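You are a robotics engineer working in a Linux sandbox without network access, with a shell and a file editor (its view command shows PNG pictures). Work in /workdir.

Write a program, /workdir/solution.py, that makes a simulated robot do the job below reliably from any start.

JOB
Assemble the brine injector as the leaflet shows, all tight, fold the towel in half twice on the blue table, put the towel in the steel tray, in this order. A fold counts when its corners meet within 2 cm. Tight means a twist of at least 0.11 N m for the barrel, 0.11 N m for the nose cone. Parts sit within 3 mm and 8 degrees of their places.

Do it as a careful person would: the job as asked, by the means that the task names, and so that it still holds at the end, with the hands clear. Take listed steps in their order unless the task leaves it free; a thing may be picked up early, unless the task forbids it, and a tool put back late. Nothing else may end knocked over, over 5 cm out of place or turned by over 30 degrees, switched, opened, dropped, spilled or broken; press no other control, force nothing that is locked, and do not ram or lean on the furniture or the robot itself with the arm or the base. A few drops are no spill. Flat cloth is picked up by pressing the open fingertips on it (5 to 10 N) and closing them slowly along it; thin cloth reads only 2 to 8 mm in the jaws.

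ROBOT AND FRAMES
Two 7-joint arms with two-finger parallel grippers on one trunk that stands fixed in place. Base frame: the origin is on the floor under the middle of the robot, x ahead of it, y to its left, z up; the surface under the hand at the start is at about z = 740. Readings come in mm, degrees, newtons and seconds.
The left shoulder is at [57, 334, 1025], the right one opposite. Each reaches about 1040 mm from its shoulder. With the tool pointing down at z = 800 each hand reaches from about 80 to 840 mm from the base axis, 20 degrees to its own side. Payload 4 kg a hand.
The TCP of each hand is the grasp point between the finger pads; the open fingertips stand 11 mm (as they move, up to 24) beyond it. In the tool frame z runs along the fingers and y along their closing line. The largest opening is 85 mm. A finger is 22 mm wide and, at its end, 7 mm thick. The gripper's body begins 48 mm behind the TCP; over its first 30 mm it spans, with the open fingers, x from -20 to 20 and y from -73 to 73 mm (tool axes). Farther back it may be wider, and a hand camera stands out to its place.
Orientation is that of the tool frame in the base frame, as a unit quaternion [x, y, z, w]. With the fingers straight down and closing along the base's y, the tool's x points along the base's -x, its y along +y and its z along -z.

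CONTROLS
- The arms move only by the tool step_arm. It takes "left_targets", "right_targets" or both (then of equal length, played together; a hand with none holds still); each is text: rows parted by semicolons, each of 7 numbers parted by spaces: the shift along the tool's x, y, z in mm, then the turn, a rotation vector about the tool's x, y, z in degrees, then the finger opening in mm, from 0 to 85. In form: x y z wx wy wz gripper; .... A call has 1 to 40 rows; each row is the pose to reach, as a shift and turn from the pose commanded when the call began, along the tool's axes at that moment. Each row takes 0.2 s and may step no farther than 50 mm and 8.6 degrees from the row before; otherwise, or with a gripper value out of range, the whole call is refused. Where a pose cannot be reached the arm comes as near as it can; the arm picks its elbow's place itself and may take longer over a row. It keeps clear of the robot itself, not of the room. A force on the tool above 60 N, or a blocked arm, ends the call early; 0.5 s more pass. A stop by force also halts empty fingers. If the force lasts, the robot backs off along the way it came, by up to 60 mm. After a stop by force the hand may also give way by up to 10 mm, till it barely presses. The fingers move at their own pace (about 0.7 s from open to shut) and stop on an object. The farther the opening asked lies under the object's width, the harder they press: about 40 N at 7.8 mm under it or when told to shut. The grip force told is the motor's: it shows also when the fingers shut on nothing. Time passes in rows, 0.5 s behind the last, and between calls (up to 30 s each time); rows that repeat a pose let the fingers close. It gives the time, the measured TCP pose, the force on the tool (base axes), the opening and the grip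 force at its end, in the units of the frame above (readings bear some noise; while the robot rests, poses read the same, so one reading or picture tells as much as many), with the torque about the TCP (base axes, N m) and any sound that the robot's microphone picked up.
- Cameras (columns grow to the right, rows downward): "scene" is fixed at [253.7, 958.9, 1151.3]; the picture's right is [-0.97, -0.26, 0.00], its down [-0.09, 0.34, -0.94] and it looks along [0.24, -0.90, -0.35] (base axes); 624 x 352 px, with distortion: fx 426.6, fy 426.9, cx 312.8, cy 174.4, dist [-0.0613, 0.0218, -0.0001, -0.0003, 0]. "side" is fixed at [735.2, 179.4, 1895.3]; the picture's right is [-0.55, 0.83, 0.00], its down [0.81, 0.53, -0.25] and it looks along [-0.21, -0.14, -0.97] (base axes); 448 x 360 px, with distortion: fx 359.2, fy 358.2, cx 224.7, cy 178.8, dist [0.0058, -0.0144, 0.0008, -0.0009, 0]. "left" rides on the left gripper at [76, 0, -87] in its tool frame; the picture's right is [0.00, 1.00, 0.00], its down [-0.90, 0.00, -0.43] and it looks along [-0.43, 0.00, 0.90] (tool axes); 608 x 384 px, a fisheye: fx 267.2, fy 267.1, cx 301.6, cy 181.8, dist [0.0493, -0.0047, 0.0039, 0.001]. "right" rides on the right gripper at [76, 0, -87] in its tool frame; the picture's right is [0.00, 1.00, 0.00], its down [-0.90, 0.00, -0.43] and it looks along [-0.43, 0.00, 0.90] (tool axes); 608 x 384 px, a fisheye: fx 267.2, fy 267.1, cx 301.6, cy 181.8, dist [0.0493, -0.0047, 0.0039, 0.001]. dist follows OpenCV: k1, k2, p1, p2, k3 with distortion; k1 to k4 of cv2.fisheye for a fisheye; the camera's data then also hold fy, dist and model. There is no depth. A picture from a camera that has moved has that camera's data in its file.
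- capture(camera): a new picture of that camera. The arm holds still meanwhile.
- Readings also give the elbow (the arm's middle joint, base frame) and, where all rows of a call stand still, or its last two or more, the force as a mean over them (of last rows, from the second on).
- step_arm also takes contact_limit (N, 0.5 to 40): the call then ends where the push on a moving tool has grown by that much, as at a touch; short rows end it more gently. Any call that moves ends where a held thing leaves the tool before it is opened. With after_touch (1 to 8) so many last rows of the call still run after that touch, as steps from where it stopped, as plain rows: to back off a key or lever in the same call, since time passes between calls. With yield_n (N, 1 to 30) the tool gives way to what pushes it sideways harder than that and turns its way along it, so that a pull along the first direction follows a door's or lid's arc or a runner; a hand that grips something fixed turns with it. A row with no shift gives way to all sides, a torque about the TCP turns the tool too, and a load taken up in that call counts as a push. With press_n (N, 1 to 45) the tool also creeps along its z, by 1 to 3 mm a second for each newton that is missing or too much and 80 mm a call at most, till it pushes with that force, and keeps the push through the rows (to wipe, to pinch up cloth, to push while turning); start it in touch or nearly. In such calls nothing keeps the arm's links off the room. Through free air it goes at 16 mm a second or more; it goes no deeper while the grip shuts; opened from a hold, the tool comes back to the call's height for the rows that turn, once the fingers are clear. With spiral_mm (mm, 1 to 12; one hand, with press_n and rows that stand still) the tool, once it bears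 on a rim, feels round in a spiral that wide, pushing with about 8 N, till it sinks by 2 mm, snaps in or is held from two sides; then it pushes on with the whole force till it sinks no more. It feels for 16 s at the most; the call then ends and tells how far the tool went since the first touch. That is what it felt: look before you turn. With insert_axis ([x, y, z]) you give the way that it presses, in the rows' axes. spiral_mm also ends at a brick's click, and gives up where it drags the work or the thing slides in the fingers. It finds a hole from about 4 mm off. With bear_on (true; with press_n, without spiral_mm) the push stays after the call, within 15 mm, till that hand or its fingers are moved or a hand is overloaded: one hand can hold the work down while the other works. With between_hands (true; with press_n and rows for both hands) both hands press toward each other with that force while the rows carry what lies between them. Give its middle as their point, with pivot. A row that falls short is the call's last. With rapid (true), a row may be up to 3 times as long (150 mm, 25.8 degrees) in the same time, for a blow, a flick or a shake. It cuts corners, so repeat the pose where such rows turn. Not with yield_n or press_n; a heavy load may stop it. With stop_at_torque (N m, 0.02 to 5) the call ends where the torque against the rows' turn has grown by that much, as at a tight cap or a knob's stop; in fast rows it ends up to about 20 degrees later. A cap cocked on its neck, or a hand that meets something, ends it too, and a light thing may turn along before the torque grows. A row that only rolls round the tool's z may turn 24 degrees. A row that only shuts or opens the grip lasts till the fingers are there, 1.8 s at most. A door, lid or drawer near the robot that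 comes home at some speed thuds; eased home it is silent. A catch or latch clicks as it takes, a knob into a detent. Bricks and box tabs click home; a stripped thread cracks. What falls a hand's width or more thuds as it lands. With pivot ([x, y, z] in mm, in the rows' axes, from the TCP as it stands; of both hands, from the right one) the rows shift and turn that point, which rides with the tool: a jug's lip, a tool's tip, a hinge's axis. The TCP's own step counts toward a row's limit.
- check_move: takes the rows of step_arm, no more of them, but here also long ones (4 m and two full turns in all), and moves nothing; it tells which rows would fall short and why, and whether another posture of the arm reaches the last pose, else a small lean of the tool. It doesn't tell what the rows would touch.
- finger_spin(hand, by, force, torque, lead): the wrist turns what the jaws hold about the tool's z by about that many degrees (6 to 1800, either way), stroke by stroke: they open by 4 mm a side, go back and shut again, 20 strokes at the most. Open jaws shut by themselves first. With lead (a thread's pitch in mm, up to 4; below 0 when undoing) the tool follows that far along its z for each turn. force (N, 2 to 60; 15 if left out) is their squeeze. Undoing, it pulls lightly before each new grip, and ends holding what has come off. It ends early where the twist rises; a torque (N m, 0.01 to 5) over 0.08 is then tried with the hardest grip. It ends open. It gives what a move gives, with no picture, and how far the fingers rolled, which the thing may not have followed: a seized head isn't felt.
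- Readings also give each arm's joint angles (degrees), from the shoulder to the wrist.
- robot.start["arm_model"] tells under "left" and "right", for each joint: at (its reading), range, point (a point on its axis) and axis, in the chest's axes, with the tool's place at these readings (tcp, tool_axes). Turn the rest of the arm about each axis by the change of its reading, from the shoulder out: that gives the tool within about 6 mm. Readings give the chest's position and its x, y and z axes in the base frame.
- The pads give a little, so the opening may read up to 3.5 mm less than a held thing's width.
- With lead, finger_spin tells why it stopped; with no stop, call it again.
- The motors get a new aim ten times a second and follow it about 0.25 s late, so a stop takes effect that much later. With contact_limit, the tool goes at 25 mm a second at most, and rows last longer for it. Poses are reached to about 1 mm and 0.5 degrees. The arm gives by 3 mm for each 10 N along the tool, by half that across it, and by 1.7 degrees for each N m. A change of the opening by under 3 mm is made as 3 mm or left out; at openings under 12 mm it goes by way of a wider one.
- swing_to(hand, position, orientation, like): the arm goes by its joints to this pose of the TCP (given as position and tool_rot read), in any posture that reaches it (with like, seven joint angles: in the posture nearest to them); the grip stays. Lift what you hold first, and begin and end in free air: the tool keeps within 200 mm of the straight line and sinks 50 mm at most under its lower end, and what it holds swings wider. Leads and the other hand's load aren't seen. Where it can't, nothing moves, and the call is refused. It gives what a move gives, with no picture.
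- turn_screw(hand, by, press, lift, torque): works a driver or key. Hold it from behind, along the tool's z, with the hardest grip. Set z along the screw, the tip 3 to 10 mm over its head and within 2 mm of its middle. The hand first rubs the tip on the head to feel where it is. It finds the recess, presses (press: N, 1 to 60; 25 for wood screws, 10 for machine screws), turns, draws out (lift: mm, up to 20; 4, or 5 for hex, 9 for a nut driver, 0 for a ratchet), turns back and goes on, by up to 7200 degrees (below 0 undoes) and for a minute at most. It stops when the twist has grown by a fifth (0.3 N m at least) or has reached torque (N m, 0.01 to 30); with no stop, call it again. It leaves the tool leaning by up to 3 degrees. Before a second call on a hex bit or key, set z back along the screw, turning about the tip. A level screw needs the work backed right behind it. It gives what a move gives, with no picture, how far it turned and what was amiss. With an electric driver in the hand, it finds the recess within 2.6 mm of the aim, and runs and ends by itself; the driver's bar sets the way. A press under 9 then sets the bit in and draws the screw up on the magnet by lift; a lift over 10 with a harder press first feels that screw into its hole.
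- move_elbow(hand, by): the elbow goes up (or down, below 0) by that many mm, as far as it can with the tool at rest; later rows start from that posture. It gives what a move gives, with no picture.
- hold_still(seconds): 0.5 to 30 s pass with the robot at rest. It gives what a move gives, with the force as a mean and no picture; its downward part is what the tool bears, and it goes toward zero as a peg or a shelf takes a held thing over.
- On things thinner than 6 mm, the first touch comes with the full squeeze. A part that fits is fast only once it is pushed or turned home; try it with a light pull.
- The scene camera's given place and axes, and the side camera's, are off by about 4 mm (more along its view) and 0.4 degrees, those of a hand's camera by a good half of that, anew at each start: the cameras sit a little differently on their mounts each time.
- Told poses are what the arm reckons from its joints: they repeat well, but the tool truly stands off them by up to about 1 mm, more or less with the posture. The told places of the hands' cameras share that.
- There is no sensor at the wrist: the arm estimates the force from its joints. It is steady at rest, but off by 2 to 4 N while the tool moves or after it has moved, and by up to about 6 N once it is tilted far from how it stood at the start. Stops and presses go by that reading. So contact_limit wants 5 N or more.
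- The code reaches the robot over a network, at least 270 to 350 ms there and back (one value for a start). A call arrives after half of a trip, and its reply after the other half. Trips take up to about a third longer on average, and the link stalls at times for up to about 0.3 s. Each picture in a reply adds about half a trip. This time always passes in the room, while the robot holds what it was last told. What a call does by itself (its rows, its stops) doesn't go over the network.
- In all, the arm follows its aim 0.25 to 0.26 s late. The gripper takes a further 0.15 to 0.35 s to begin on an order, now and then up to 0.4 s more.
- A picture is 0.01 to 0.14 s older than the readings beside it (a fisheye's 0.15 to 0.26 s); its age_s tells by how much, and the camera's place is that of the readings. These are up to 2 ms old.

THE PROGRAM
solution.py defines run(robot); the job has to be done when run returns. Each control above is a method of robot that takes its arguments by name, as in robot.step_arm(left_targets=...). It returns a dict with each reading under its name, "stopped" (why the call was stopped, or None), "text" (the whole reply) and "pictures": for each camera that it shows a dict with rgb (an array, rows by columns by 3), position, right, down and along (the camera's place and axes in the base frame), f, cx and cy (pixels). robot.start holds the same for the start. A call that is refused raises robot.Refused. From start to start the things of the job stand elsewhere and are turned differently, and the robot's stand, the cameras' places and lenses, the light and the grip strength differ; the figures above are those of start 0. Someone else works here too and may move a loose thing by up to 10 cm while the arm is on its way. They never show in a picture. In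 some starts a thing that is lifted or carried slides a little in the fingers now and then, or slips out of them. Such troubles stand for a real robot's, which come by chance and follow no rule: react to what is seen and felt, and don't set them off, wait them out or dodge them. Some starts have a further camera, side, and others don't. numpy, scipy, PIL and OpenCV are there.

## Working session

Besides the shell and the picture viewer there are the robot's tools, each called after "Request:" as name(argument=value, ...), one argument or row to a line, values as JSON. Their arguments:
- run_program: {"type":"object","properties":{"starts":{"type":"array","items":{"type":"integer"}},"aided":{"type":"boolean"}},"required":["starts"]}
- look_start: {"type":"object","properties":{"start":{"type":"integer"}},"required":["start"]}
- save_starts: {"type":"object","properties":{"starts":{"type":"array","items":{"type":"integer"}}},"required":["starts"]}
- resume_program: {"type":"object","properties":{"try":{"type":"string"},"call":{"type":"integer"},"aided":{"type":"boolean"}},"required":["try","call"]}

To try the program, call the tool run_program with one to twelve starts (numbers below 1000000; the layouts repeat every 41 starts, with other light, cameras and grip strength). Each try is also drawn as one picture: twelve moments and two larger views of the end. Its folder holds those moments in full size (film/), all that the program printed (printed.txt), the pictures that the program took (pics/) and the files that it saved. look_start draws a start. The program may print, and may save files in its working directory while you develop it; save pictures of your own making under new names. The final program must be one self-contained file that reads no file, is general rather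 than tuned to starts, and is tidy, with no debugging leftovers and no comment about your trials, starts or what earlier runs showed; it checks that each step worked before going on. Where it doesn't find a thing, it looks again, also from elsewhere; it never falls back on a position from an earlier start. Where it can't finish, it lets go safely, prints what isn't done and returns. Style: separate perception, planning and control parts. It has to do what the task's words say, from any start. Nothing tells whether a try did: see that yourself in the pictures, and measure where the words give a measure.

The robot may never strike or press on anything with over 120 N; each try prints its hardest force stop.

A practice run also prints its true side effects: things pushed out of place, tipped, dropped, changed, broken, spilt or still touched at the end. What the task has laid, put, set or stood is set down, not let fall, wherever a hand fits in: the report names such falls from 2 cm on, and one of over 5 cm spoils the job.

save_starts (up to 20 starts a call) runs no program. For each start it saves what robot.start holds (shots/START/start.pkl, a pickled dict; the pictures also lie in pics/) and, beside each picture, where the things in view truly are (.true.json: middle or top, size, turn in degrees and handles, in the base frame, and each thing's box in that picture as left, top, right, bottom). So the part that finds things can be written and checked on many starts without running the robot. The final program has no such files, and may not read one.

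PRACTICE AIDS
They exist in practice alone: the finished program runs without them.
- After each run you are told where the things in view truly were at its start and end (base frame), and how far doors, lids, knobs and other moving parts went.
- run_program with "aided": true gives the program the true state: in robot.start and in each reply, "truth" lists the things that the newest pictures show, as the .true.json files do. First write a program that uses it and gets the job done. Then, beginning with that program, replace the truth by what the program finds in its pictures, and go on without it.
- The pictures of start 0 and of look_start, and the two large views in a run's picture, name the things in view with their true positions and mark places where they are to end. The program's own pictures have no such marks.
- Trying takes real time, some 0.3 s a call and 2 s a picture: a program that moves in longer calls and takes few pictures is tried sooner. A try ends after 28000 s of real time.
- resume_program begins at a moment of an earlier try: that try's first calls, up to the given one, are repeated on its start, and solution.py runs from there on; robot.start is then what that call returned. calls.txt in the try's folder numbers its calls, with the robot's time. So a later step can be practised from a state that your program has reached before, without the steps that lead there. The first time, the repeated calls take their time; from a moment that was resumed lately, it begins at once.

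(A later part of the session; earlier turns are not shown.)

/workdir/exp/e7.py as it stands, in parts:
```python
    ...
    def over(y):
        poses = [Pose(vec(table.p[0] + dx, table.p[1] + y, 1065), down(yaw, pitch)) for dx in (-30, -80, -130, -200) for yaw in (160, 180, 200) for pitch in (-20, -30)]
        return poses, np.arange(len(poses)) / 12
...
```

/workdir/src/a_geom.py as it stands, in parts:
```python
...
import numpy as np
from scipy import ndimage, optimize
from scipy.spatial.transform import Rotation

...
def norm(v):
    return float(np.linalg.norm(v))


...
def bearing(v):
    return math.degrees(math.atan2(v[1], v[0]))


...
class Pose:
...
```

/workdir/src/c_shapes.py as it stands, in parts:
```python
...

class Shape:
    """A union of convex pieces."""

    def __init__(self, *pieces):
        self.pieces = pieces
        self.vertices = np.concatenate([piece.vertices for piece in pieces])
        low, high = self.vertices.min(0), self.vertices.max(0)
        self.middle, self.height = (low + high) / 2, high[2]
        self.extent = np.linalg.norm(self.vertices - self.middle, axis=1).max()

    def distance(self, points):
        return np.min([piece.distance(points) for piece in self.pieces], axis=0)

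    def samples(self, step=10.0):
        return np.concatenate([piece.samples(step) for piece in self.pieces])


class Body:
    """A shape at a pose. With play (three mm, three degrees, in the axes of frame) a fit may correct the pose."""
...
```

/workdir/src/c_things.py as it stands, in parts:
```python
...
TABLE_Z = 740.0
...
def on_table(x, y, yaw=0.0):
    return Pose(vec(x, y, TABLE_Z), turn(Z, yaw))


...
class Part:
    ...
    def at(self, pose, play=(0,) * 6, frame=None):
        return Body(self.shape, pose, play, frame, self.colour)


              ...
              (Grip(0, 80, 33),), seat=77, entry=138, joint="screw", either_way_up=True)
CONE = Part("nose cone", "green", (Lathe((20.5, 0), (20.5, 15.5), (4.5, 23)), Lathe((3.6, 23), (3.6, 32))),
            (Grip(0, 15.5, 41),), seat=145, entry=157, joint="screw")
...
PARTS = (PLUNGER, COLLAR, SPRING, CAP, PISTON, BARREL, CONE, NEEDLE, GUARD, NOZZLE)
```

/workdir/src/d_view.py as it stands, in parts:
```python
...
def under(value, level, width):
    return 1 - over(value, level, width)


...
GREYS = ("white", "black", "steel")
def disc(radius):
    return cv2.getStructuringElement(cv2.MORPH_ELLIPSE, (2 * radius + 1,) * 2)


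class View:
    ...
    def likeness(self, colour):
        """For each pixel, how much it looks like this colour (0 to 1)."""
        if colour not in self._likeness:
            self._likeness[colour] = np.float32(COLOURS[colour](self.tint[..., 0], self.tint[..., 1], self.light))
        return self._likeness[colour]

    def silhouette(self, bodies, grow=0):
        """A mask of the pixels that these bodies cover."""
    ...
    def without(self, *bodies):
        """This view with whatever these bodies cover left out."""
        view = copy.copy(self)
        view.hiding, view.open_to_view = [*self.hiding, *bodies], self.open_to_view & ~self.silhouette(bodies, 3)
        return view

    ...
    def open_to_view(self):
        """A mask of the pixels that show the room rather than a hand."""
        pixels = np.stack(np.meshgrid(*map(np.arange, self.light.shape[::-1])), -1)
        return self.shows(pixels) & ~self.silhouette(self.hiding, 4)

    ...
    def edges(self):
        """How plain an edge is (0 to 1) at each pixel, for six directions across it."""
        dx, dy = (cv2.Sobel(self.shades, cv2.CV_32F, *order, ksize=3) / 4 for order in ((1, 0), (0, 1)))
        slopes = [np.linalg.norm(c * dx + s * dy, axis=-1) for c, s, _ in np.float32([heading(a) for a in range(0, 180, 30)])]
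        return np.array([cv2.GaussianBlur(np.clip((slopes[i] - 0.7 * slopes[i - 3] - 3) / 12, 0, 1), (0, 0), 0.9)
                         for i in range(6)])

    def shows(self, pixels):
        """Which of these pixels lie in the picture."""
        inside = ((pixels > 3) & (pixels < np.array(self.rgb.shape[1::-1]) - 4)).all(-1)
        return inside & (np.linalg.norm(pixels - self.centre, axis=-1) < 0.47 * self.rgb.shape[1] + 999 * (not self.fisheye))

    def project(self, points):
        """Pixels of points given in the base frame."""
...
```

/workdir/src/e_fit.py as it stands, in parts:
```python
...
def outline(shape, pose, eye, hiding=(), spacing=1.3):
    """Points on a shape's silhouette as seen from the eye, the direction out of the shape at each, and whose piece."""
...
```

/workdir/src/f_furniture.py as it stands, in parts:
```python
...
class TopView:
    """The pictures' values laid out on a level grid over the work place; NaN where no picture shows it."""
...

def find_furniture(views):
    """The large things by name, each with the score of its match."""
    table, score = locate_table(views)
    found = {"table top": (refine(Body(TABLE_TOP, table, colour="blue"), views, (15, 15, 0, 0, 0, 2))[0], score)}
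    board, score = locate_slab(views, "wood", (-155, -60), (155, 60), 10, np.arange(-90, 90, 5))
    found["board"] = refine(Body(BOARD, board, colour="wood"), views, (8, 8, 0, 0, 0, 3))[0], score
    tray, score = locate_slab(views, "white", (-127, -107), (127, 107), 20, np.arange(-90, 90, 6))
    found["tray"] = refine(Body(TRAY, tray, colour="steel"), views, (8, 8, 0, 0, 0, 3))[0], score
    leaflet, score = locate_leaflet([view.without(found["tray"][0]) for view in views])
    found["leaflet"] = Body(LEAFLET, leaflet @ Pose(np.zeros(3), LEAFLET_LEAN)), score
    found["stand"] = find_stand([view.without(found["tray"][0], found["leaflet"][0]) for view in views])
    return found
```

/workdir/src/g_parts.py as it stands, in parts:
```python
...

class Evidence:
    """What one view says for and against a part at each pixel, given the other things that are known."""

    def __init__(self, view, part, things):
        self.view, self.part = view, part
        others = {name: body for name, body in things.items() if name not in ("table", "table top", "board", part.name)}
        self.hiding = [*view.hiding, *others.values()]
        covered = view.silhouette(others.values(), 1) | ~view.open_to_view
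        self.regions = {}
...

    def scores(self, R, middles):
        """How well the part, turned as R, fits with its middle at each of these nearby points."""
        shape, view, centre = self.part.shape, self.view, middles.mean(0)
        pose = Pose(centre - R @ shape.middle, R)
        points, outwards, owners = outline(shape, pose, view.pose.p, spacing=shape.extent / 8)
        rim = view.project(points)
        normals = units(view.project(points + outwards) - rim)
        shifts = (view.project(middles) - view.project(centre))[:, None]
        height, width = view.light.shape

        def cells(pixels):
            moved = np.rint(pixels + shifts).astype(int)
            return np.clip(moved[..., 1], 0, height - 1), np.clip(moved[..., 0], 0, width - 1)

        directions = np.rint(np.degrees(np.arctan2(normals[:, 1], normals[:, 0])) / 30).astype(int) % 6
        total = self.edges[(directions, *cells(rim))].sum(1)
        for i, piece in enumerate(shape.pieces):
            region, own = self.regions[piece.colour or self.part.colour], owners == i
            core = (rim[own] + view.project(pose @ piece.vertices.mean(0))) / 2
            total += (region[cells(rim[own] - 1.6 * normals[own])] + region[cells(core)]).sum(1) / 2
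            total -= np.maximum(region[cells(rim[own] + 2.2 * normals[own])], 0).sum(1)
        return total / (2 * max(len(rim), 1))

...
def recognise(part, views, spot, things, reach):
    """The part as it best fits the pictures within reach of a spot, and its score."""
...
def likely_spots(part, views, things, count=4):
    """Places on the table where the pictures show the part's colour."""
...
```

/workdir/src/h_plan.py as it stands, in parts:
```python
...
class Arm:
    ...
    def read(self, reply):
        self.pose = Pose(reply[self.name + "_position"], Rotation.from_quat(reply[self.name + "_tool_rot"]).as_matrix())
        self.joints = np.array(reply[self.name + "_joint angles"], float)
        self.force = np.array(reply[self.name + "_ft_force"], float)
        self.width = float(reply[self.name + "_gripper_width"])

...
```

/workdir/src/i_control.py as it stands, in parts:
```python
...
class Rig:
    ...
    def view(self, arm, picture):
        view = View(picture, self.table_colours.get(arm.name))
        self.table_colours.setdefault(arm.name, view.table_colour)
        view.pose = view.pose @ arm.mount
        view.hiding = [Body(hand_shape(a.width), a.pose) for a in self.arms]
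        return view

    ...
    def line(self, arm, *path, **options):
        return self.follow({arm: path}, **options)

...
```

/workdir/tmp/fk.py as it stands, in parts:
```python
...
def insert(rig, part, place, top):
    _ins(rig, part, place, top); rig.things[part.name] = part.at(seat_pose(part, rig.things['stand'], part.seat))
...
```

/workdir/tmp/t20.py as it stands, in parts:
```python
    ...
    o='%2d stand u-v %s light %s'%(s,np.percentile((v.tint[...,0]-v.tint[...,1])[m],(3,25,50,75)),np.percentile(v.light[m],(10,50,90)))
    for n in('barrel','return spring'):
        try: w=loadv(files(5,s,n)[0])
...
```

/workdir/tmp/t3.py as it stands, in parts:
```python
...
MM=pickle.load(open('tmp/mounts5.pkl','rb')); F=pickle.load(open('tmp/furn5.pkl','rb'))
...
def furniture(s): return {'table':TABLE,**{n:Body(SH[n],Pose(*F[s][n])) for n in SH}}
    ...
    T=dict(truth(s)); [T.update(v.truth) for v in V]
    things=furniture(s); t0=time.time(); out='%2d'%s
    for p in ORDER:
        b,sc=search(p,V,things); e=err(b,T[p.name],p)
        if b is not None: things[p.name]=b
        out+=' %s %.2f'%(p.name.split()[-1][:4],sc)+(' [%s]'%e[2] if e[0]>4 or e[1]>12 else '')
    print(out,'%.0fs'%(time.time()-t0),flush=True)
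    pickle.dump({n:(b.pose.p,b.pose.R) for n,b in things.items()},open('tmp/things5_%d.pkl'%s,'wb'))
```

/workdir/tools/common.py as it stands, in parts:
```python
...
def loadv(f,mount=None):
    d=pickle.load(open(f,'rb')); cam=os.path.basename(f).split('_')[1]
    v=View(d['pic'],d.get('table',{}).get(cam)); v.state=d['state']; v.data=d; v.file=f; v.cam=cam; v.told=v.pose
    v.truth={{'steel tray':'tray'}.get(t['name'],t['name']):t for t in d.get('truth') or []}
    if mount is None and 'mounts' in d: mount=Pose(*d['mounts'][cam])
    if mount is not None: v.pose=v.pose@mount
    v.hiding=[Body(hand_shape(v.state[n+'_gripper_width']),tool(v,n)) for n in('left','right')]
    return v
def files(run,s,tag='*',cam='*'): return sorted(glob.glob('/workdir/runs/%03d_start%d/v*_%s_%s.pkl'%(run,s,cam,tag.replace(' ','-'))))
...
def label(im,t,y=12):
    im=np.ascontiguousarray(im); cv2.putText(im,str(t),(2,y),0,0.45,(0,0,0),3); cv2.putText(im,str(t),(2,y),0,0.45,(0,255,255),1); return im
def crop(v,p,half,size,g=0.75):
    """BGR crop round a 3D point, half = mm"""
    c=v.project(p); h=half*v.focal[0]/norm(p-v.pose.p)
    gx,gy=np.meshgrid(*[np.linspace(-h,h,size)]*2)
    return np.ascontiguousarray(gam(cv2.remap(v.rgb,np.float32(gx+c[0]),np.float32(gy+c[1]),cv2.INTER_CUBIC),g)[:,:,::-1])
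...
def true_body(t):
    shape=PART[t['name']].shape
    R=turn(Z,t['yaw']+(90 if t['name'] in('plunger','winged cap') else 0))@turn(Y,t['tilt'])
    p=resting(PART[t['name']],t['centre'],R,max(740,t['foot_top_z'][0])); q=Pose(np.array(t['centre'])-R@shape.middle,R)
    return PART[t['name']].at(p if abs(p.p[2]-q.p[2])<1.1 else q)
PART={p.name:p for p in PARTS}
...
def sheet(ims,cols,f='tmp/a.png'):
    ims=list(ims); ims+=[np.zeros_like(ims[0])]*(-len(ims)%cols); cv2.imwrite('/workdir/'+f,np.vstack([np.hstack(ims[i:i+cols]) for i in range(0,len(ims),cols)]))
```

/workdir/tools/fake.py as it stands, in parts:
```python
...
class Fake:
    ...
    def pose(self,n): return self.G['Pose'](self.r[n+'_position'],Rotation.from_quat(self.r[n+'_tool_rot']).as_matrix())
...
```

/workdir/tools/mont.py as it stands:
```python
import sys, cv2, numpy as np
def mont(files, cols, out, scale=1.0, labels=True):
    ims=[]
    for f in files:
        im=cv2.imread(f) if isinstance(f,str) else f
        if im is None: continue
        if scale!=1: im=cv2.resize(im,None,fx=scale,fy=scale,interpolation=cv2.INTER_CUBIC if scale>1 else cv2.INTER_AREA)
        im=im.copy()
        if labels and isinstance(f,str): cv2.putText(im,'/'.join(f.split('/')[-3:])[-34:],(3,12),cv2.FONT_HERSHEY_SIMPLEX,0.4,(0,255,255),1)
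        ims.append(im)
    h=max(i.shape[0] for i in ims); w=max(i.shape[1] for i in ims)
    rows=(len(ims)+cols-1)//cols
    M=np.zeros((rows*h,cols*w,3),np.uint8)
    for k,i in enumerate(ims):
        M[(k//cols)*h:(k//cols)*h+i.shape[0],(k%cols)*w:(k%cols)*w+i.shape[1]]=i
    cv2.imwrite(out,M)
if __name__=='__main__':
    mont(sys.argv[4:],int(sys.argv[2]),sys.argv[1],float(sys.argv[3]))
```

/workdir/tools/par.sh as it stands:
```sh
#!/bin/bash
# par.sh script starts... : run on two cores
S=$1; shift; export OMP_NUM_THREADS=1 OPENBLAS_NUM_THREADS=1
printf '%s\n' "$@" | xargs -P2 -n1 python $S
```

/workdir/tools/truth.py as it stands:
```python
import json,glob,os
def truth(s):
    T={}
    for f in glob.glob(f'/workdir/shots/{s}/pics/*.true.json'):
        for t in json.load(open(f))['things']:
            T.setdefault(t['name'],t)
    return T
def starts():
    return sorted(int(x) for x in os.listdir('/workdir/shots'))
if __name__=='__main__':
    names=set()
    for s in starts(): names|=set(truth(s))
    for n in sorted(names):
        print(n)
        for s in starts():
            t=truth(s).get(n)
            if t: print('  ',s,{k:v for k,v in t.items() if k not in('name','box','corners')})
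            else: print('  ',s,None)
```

View /workdir/tmp/leaf1.png

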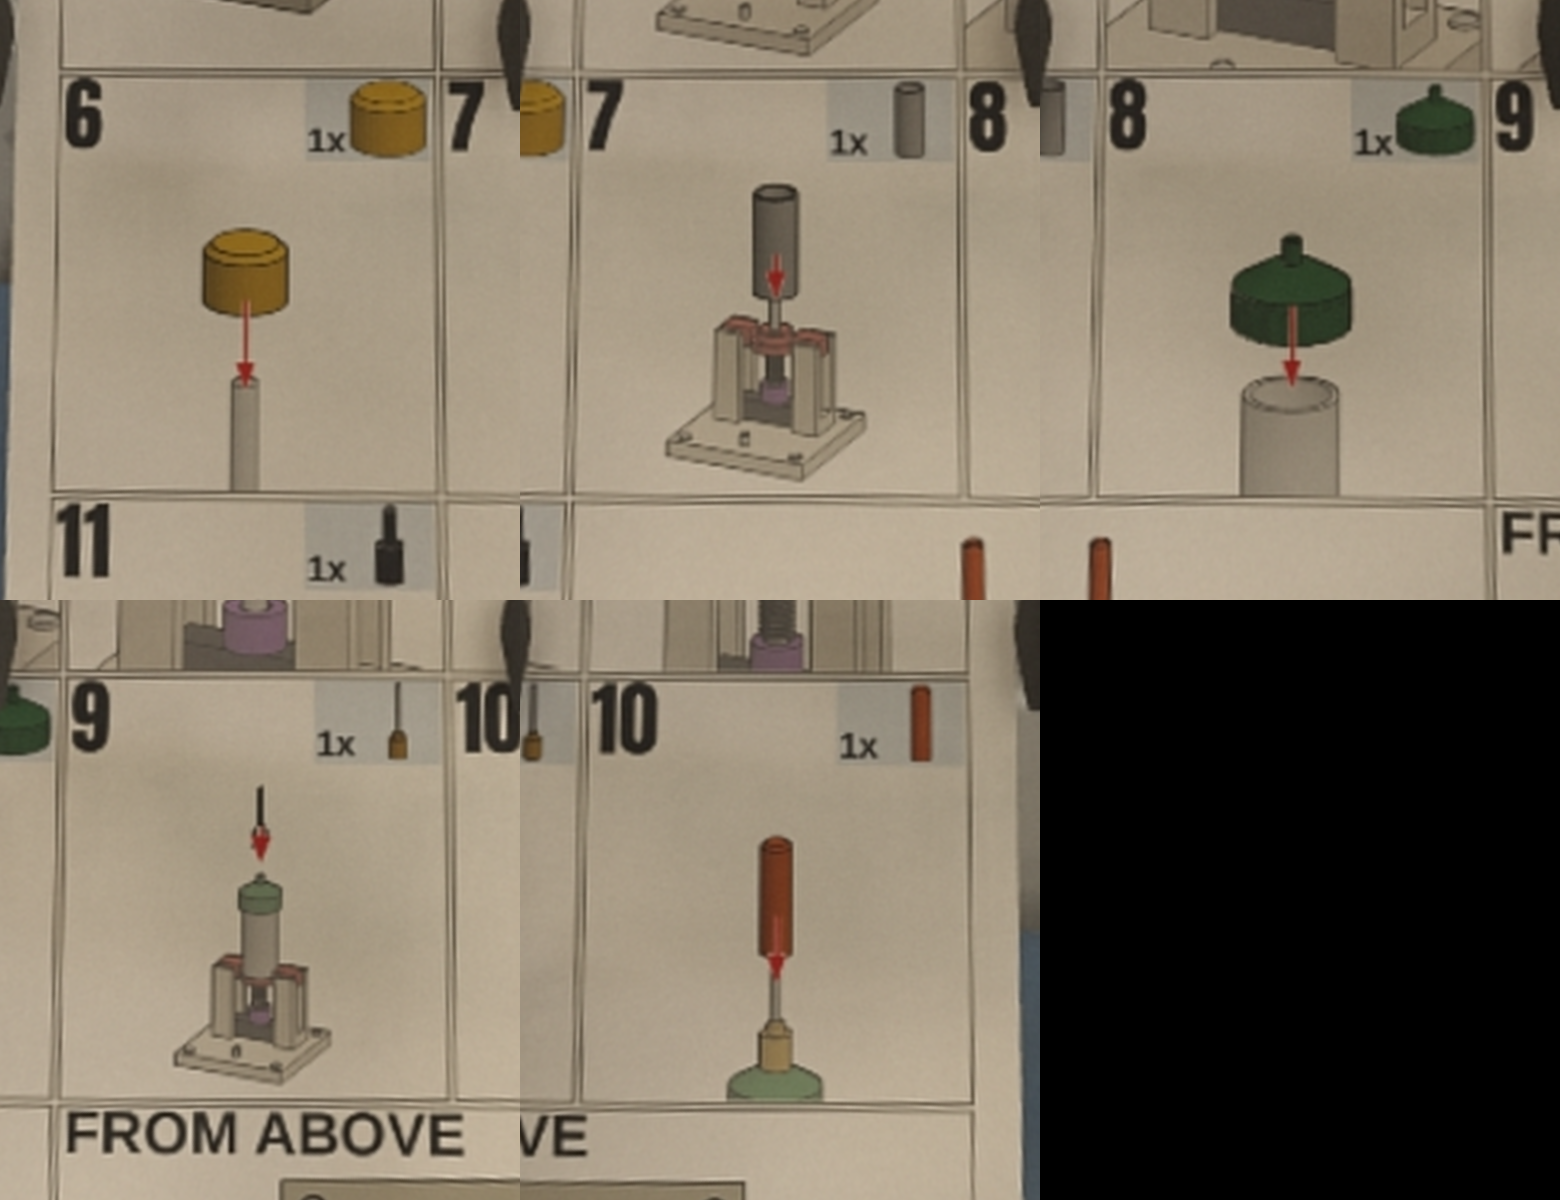

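```bash
cd /workdir && python - <<'EOF'
def sub(f,a,b,n=1):
    s=open(f).read(); assert s.count(a)>=1,(f,a); open(f,'w').write(s.replace(a,b,n))
sub('src/a_geom.py',"from scipy import ndimage, optimize\n","from scipy import ndimage, spatial\n")
sub('src/c_shapes.py','''class Shape:''','''class Heap:
    """A convex solid that tapers upwards from a level outline."""

    colour = None

    def __init__(self, ring, height):
        self.vertices = self.skin = np.concatenate([ring, 0.7 * ring + 0.3 * ring.mean(0) + height * Z])
        self.planes = spatial.ConvexHull(self.vertices).equations

    def distance(self, points):
        return (points @ self.planes[:, :3].T + self.planes[:, 3]).max(-1)


class Shape:''')
sub('src/f_furniture.py','''def find_furniture(views):''','''def heap_round(points, height):
    """The towel as a heap over these points of the table."""
    ring = cv2.approxPolyDP(cv2.convexHull(np.float32(points[:, :2])), 3, True)[:, 0]
    middle = (ring.min(0) + ring.max(0)) / 2
    return Body(Shape(Heap(np.pad(ring - middle, ((0, 0), (0, 1))), height)), on_table(*middle))


def find_towel(views, things):
    """The towel, by its red stripes on white, or None."""
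    views = [view.without(things["leaflet"], things["stand"]) for view in views]
    stripe, white = (TopView(views, lambda view: view.likeness(colour), TABLE_Z + 12) for colour in ("stripe", "white"))
    layers = [np.uint8(np.nan_to_num(top.values) > 0.45) for top in (stripe, white)]
    checked = (layers[0] | layers[1]) & cv2.dilate(layers[0], disc(5)) & cv2.dilate(layers[1], disc(3))
    checked = cv2.morphologyEx(checked & (things["table top"].distance(stripe.points) < 30), cv2.MORPH_CLOSE, disc(2))
    labels, count = ndimage.label(cv2.morphologyEx(checked, cv2.MORPH_OPEN, disc(2)))
    sizes = ndimage.sum(layers[0], labels, range(1, count + 1))
    return heap_round(stripe.points[labels == 1 + sizes.argmax()], 55) if count and sizes.max() > 100 else None


def find_furniture(views):''')
f='src/g_parts.py'
s=open(f).read()
a=s.index('class Evidence:'); b=s.index('    def scores(self')
s=s[:a]+'''def known_edges(view, bodies):
    """How far the edges of these bodies' boxes account for each of the view's edges."""
    drawn = np.zeros(view.edges.shape, np.uint8)
    for body, piece in ((body, piece) for body in bodies for piece in body.shape.pieces if isinstance(piece, Box)):
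        for i, j in ((i, i | bit) for i in range(8) for bit in (1, 2, 4) if not i & bit):
            points = body.pose @ np.linspace(piece.vertices[i], piece.vertices[j], 2 + int(body.shape.extent / 30))
            for a, b in itertools.pairwise(view.project(points)):
                if norm(b - a) < 200:
                    cv2.line(drawn[(round(bearing(b - a) / 30) + 3) % 6], np.int32(a + 0.5), np.int32(b + 0.5), 1, 5)
    return (drawn | np.roll(drawn, 1, 0) | np.roll(drawn, -1, 0)) * np.float32(0.85)


class Evidence:
    """What one view says for and against a part at each pixel, given the other things that are known."""

    def __init__(self, view, part, things):
        self.view, self.part = view, part
        others = {name: body for name, body in things.items() if name not in ("table", "table top", "board", part.name)}
        self.hiding = [*view.hiding, *(body for name, body in others.items() if name != "towel")]
        taken = view.silhouette([body for name, body in others.items() if name in PART_NAMED], 1) | ~view.open_to_view
        stand = view.silhouette([things["stand"]], 1)
        cluttered = view.silhouette([others[name] for name in ("towel", "leaflet", "tray") if name in others], 2)
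        self.edges = view.edges * view.open_to_view
        if part.colour in GREYS:
            cluttered |= ~view.silhouette([things["table top"]])
            self.edges = self.edges * (1 - known_edges(view, [things[name] for name in ("stand", "board", "table top")]))
            self.edges *= np.where(taken | cluttered, np.float32(0.25), np.float32(1))
        self.regions = {}
        for colour in {piece.colour or part.colour for piece in part.pieces}:
            region = 2 * (self.shine(stand) if colour == "steel" else view.likeness(colour)) - 1
            doubtful = cluttered if colour in GREYS else (cluttered | stand) & (region < 0)
            self.regions[colour] = np.where(taken | doubtful, np.float32(-0.1), region)

    def shine(self, stand):
        """Steel is grey or full of glints; against the stand it is the cooler of the two."""
        warmth = self.view.tint[..., 0] - self.view.tint[..., 1]
        cooler = under(warmth, np.median(warmth[stand]) - 0.045, 0.03) if stand.any() else 0
        grey = self.view.likeness("steel") * np.where(stand, np.maximum(cooler, 0.4), 1)
        return np.float32(np.maximum(grey, over(cv2.GaussianBlur(self.edges.max(0), (0, 0), 2.5), 0.65, 0.12)))

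'''+s[b:]
open(f,'w').write(s)
open('src/c_things.py','a').write('PART_NAMED = {part.name: part for part in PARTS}\n')
s=open('tmp/t3.py').read()
s=s.replace("things=furniture(s); t0=time.time(); out='%2d'%s","things=furniture(s); t0=time.time(); things['towel']=find_towel(V+[loadv(files(5,s,'over','right')[0],Pose(MM[s]['right']))],things); out='%2d tw%s'%(s,(things['towel'].pose.p-T['towel']['centre'])[:2].round())")
s=s.replace("if b is not None: things[p.name]=b","if b is not None: things[p.name]=b\n        if e[0]>15: tb,ts=recognise(p,V,true_body(T[p.name]).middle,things,10); e=e[0],e[1],e[2]+' TRUE %.2f'%ts")
s=s.replace("for n,b in things.items()},open","for n,b in things.items() if n!='towel'},open")
open('tmp/t3.py','w').write(s)
EOF
time timeout 570 tools/par.sh tmp/t3.py 0 2 3 4 5 7 9 10 12 14 16 19
```

```text
 0 tw[-10. -20.] cap 0.74 cone 0.92 pist 0.91 coll 0.89 guar 0.91 need 0.61 plun 0.49 nozz 0.88 barr 0.59 [[2.3 0.8 3.3] t92/90 y-180] spri 0.72 15s
 2 tw[-7. -6.] cap 0.85 cone 0.91 pist 0.83 [[ 0.6 -0.6  3.1] t149/0 y0] coll 0.91 guar 0.83 need 0.67 plun 0.50 nozz 0.75 barr 0.54 spri 0.70 15s
 3 tw[-16.   0.] cap 0.80 cone 0.93 pist 0.89 coll 0.94 guar 0.81 need 0.52 plun 0.50 nozz 0.81 barr 0.53 spri 0.63 [[-2.6 -2.7  4.6] t26/0 y0] 15s
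 4 tw[-4. -5.] cap 0.77 cone 0.93 pist 0.91 coll 0.88 guar 0.91 need 0.66 plun 0.51 nozz 0.75 barr 0.42 spri 0.70 15s
 7 tw[-13.  13.] cap 0.79 cone 0.89 pist 0.92 coll 0.95 guar 0.93 need 0.72 plun 0.57 nozz 0.69 barr 0.45 spri 0.63 14s
 5 tw[-11.   1.] cap 0.85 cone 0.87 pist 0.85 coll 0.84 guar 0.82 need 0.43 [[215.4 -12.1 -10. ] t180/0 y0 TRUE 0.46] plun 0.52 nozz 0.68 [[ 1.9 -3.8  5. ] t73/90 y-12] barr 0.47 spri 0.61 [[  88.1 -614.7    1.7] t23/0 y0 TRUE 0.55] 19s
 9 tw[-8.  3.] cap 0.79 cone 0.75 [[-0.2  3.   2.6] t39/23 y0] pist 0.83 [[ 0.2 -0.6  0. ] t180/0 y0] coll 0.84 guar 0.82 [[0.4 1.8 6.3] t82/89 y-87] need 0.64 plun 0.61 nozz 0.70 barr 0.55 spri 0.70 14s
10 tw[-18.  17.] cap 0.84 cone 0.89 pist 0.78 [[0.1 0.4 3.5] t90/0 y0] coll 0.89 guar 0.66 need 0.60 plun 0.48 nozz 0.77 barr 0.59 spri 0.49 [[ 221.9 -311.2   -7.7] t90/0 y0 TRUE 0.66] 19s
12 tw[-6. -8.] cap 0.73 cone 0.78 pist 0.93 coll 0.88 guar 0.73 need 0.61 plun 0.55 nozz 0.85 barr 0.65 spri 0.42 [[382.5  91.3  -7.7] t90/0 y0 TRUE 0.63] 16s
14 tw[-11.   9.] cap 0.85 cone 0.33 [[ 445.8 -209.3    4.5] t90/0 y0 TRUE 0.00] pist 0.84 [[4.  1.4 3.5] t90/0 y0] coll 0.77 [[ 0.1  4.3 -5.8] t24/0 y0] guar 0.88 need 0.00 [none TRUE 0.01] plun 0.35 [[ -0.4 -91.4 -10. ] t0/0 y89 TRUE 0.37] nozz 0.73 barr 0.33 spri 0.62 [[  94.6 -143.5   12.8] t27/0 y0 TRUE 0.00] 8s
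19 tw[-10.  10.] cap 0.87 cone 0.87 pist 0.84 coll 0.92 guar 0.84 need 0.61 plun 0.58 nozz 0.71 barr 0.69 spri 0.63 [[ 2.2  3.3 -2.5] t7/0 y0] 12s
16 tw[-5.  3.] cap 0.72 cone 0.84 pist 0.98 coll 0.89 guar 0.84 need 0.48 [[ 243.2 -264.   -34. ] t90/0 y0 TRUE 0.41] plun 0.56 nozz 0.60 barr 0.70 spri 0.54 16s
real	1m32.057s
user	2m57.851s
sys	0m3.498s
```

```bash
cd /workdir && cat > tmp/t21.py <<'EOF'
import sys; sys.path.insert(0,'tools'); sys.path.insert(0,'tmp')
from common import *
from t3 import MM,furniture
ims=[]
for s,n in ((14,'nose cone'),(5,'needle'),(16,'needle'),(10,'return spring'),(12,'return spring')):
    V=[loadv(f,Pose(MM[s]['left'])) for f in files(5,s,'survey')+files(5,s,'over','left')]
    T=dict(truth(s)); [T.update(v.truth) for v in V]; th=furniture(s); th['towel']=find_towel(V,th)
    th.update({k:PART[k].at(Pose(*p)) for k,p in pickle.load(open('tmp/things5_%d.pkl'%s,'rb')).items() if k in PART and k!=n})
    c=true_body(T[n]).middle
    print(s,n,c,[(k,b.pose.p.round()) for k,b in th.items() if k in('table top','tray','leaflet','board')] if s==14 else '',[(p-c)[:2].round() for p in likely_spots(PART[n],V,th)])
    V=sorted([v for v in V if v.shows(v.project(c))],key=lambda v:norm(v.pose.p-c))
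    for v in V[:2]:
        ims.append(crop(v,c,50,200,1.0)); e=Evidence(v,PART[n],th); w=copy.copy(v); w.rgb=np.uint8(np.repeat((e.regions[PART[n].colour][...,None]+1)*127,3,2)); ims.append(crop(w,c,50,200,1.0))
        p=np.int32(v.project(c-20*Z*(n=='needle'))); print('   ',v.tint[p[1],p[0]],v.light[p[1],p[0]],v.table_colour)
sheet(ims,8)
EOF
rm -f tmp/a.png; python tmp/t21.py
```

```text
14 nose cone [344.  90. 756.] [('table top', array([630., -73., 740.])), ('board', array([481., 325., 740.])), ('tray', array([ 550., -408.,  740.])), ('leaflet', array([690.,  -3., 740.]))] [array([ 453., -217.])]
    [-0.3 -0.2] 0.56629306 [115.3 131.  144.4]
    [-0.3 -0.2] 0.6012692 [108.3 123.  135.6]
5 needle [500. 237. 781.]  [array([269., -43.]), array([230.,  -6.])]
    [ 0.2 -0.7] 0.513768 [126.7 146.  165.3]
    [ 0.1 -0.7] 0.54589576 [118. 136. 154.]
16 needle [550. 387. 781.]  [array([ 236., -239.]), array([ 202., -179.])]
    [ 0.2 -0.9] 0.471447 [112.7 134.  157.1]
    [ 0.2 -0.6] 0.559783 [121.2 144.  168.8]
10 return spring [720. 455. 754.]  [array([ 201., -313.]), array([ 163., -305.]), array([ 132., -300.]), array([ 100., -300.])]
    [-0.   0.1] 0.6283129 [ 88.5 109.  132.3]
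    [0.  0.1] 0.7643843 [ 98.2 121.  146.9]
12 return spring [383.  32. 754.]  [array([363.,  78.]), array([323.,  82.]), array([295.,  85.]), array([389.,  97.])]
    [-0.   0.1] 0.48941877 [104.3 120.  130.8]
    [-0.1  0.1] 0.53351766 [106.9 123.  134.1]
```

View /workdir/tmp/a.png

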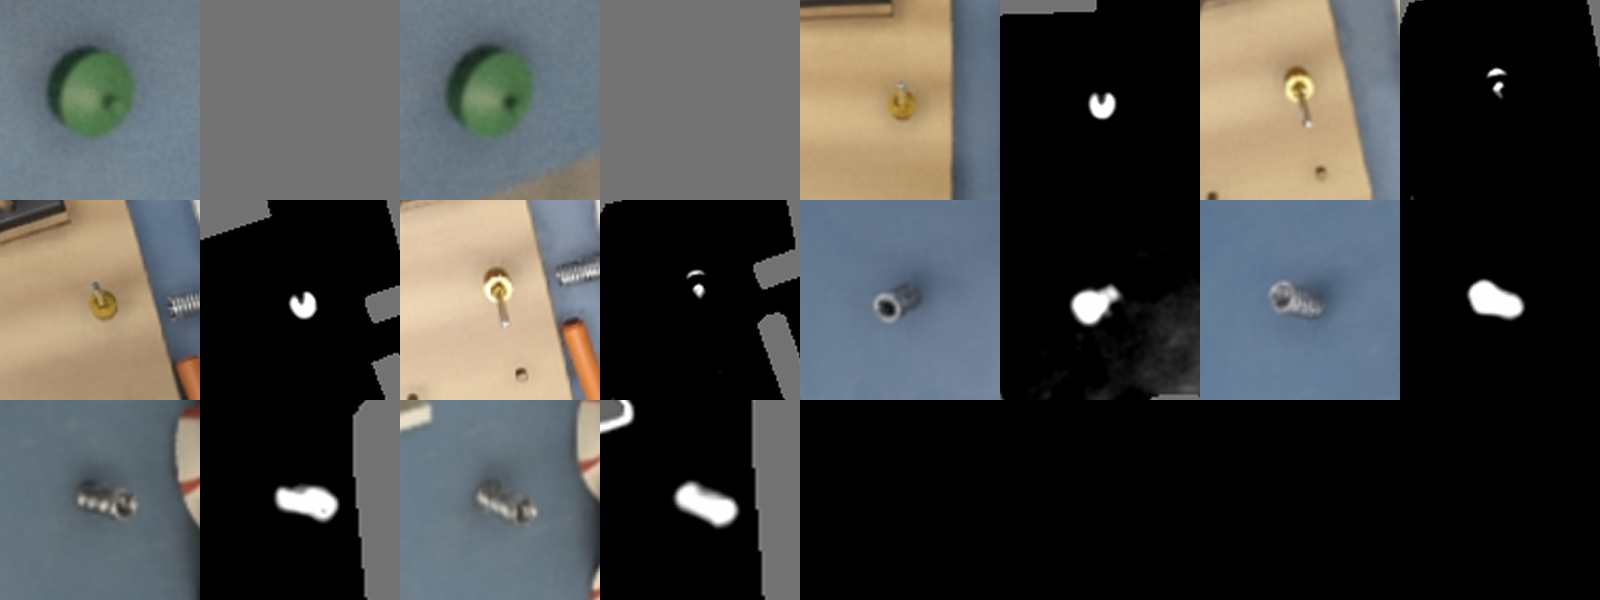

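```bash
cd /workdir && cat > tmp/t22.py <<'EOF'
import sys; sys.path.insert(0,'tools'); sys.path.insert(0,'tmp')
from common import *
from t3 import MM,furniture
s=14
for f in files(5,s,'survey'):
    v=loadv(f,Pose(MM[s]['left'])); print(v.open_to_view.mean(),[(b.pose.p, v.silhouette([b]).mean()) for b in v.hiding],[round(v.silhouette([Body(Shape(p),v.hiding[0].pose)]).mean(),2) for p in v.hiding[0].shape.pieces],MM[s]['left'])
EOF
python tmp/t22.py
```

```text
0.0759020353618421 [(array([595.4, 298.9, 940.5]), np.float64(0.8517723752741229)), (array([ 499.8, -400. , 1000.1]), np.float64(0.0))] [np.float64(0.01), np.float64(0.02), np.float64(0.05), np.float64(0.01), np.float64(0.02), np.float64(0.05), np.float64(0.13), np.float64(0.0), np.float64(0.0)] [-0.1  0.5 -7.3]
0.08896141721491228 [(array([445.5, 298.6, 941.3]), np.float64(0.8561240748355263)), (array([ 499.7, -400. ,  999.9]), np.float64(0.0))] [np.float64(0.01), np.float64(0.01), np.float64(0.05), np.float64(0.01), np.float64(0.01), np.float64(0.05), np.float64(0.13), np.float64(0.0), np.float64(0.0)] [-0.1  0.5 -7.3]
0.08747515762061403 [(array([339.2, 285.5, 946.7]), np.float64(0.8377706962719298)), (array([ 499.6, -400.1, 1000. ]), np.float64(0.0))] [np.float64(0.01), np.float64(0.01), np.float64(0.05), np.float64(0.01), np.float64(0.01), np.float64(0.05), np.float64(0.13), np.float64(0.0), np.float64(0.0)] [-0.1  0.5 -7.3]
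```

```bash
cd /workdir; wc -l src/*.py exp/*.py tools/*; ls runs | tail -20
```

```text
   100 src/a_geom.py
    83 src/b_kin.py
   100 src/c_shapes.py
    97 src/c_things.py
   156 src/d_view.py
   183 src/e_fit.py
   118 src/f_furniture.py
   197 src/g_parts.py
   183 src/g_towel.py
   274 src/h_plan.py
   177 src/h_plan2.py
   221 src/h_plan3.py
   163 src/i_control.py
    97 src/l_towel.py
    49 exp/base0.py
    60 exp/dbg.py
    24 exp/e1.py
    45 exp/e2.py
    45 exp/e3.py
    49 exp/e4.py
   164 exp/e5.py
   106 exp/e6.py
    46 exp/e7.py
     4 tools/build.sh
   112 tools/common.py
    49 tools/fake.py
     4 tools/lv.sh
    18 tools/mont.py
    10 tools/moves.py
     4 tools/par.sh
    10 tools/times.py
    18 tools/truth.py
  2966 total
005_start10
005_start12
005_start14
005_start16
005_start19
005_start2
005_start3
005_start4
005_start5
005_start7
005_start9
006_start0
006_start1
006_start17
007_start0
007_start1
007_start10
007_start12
007_start5
007_start7
```

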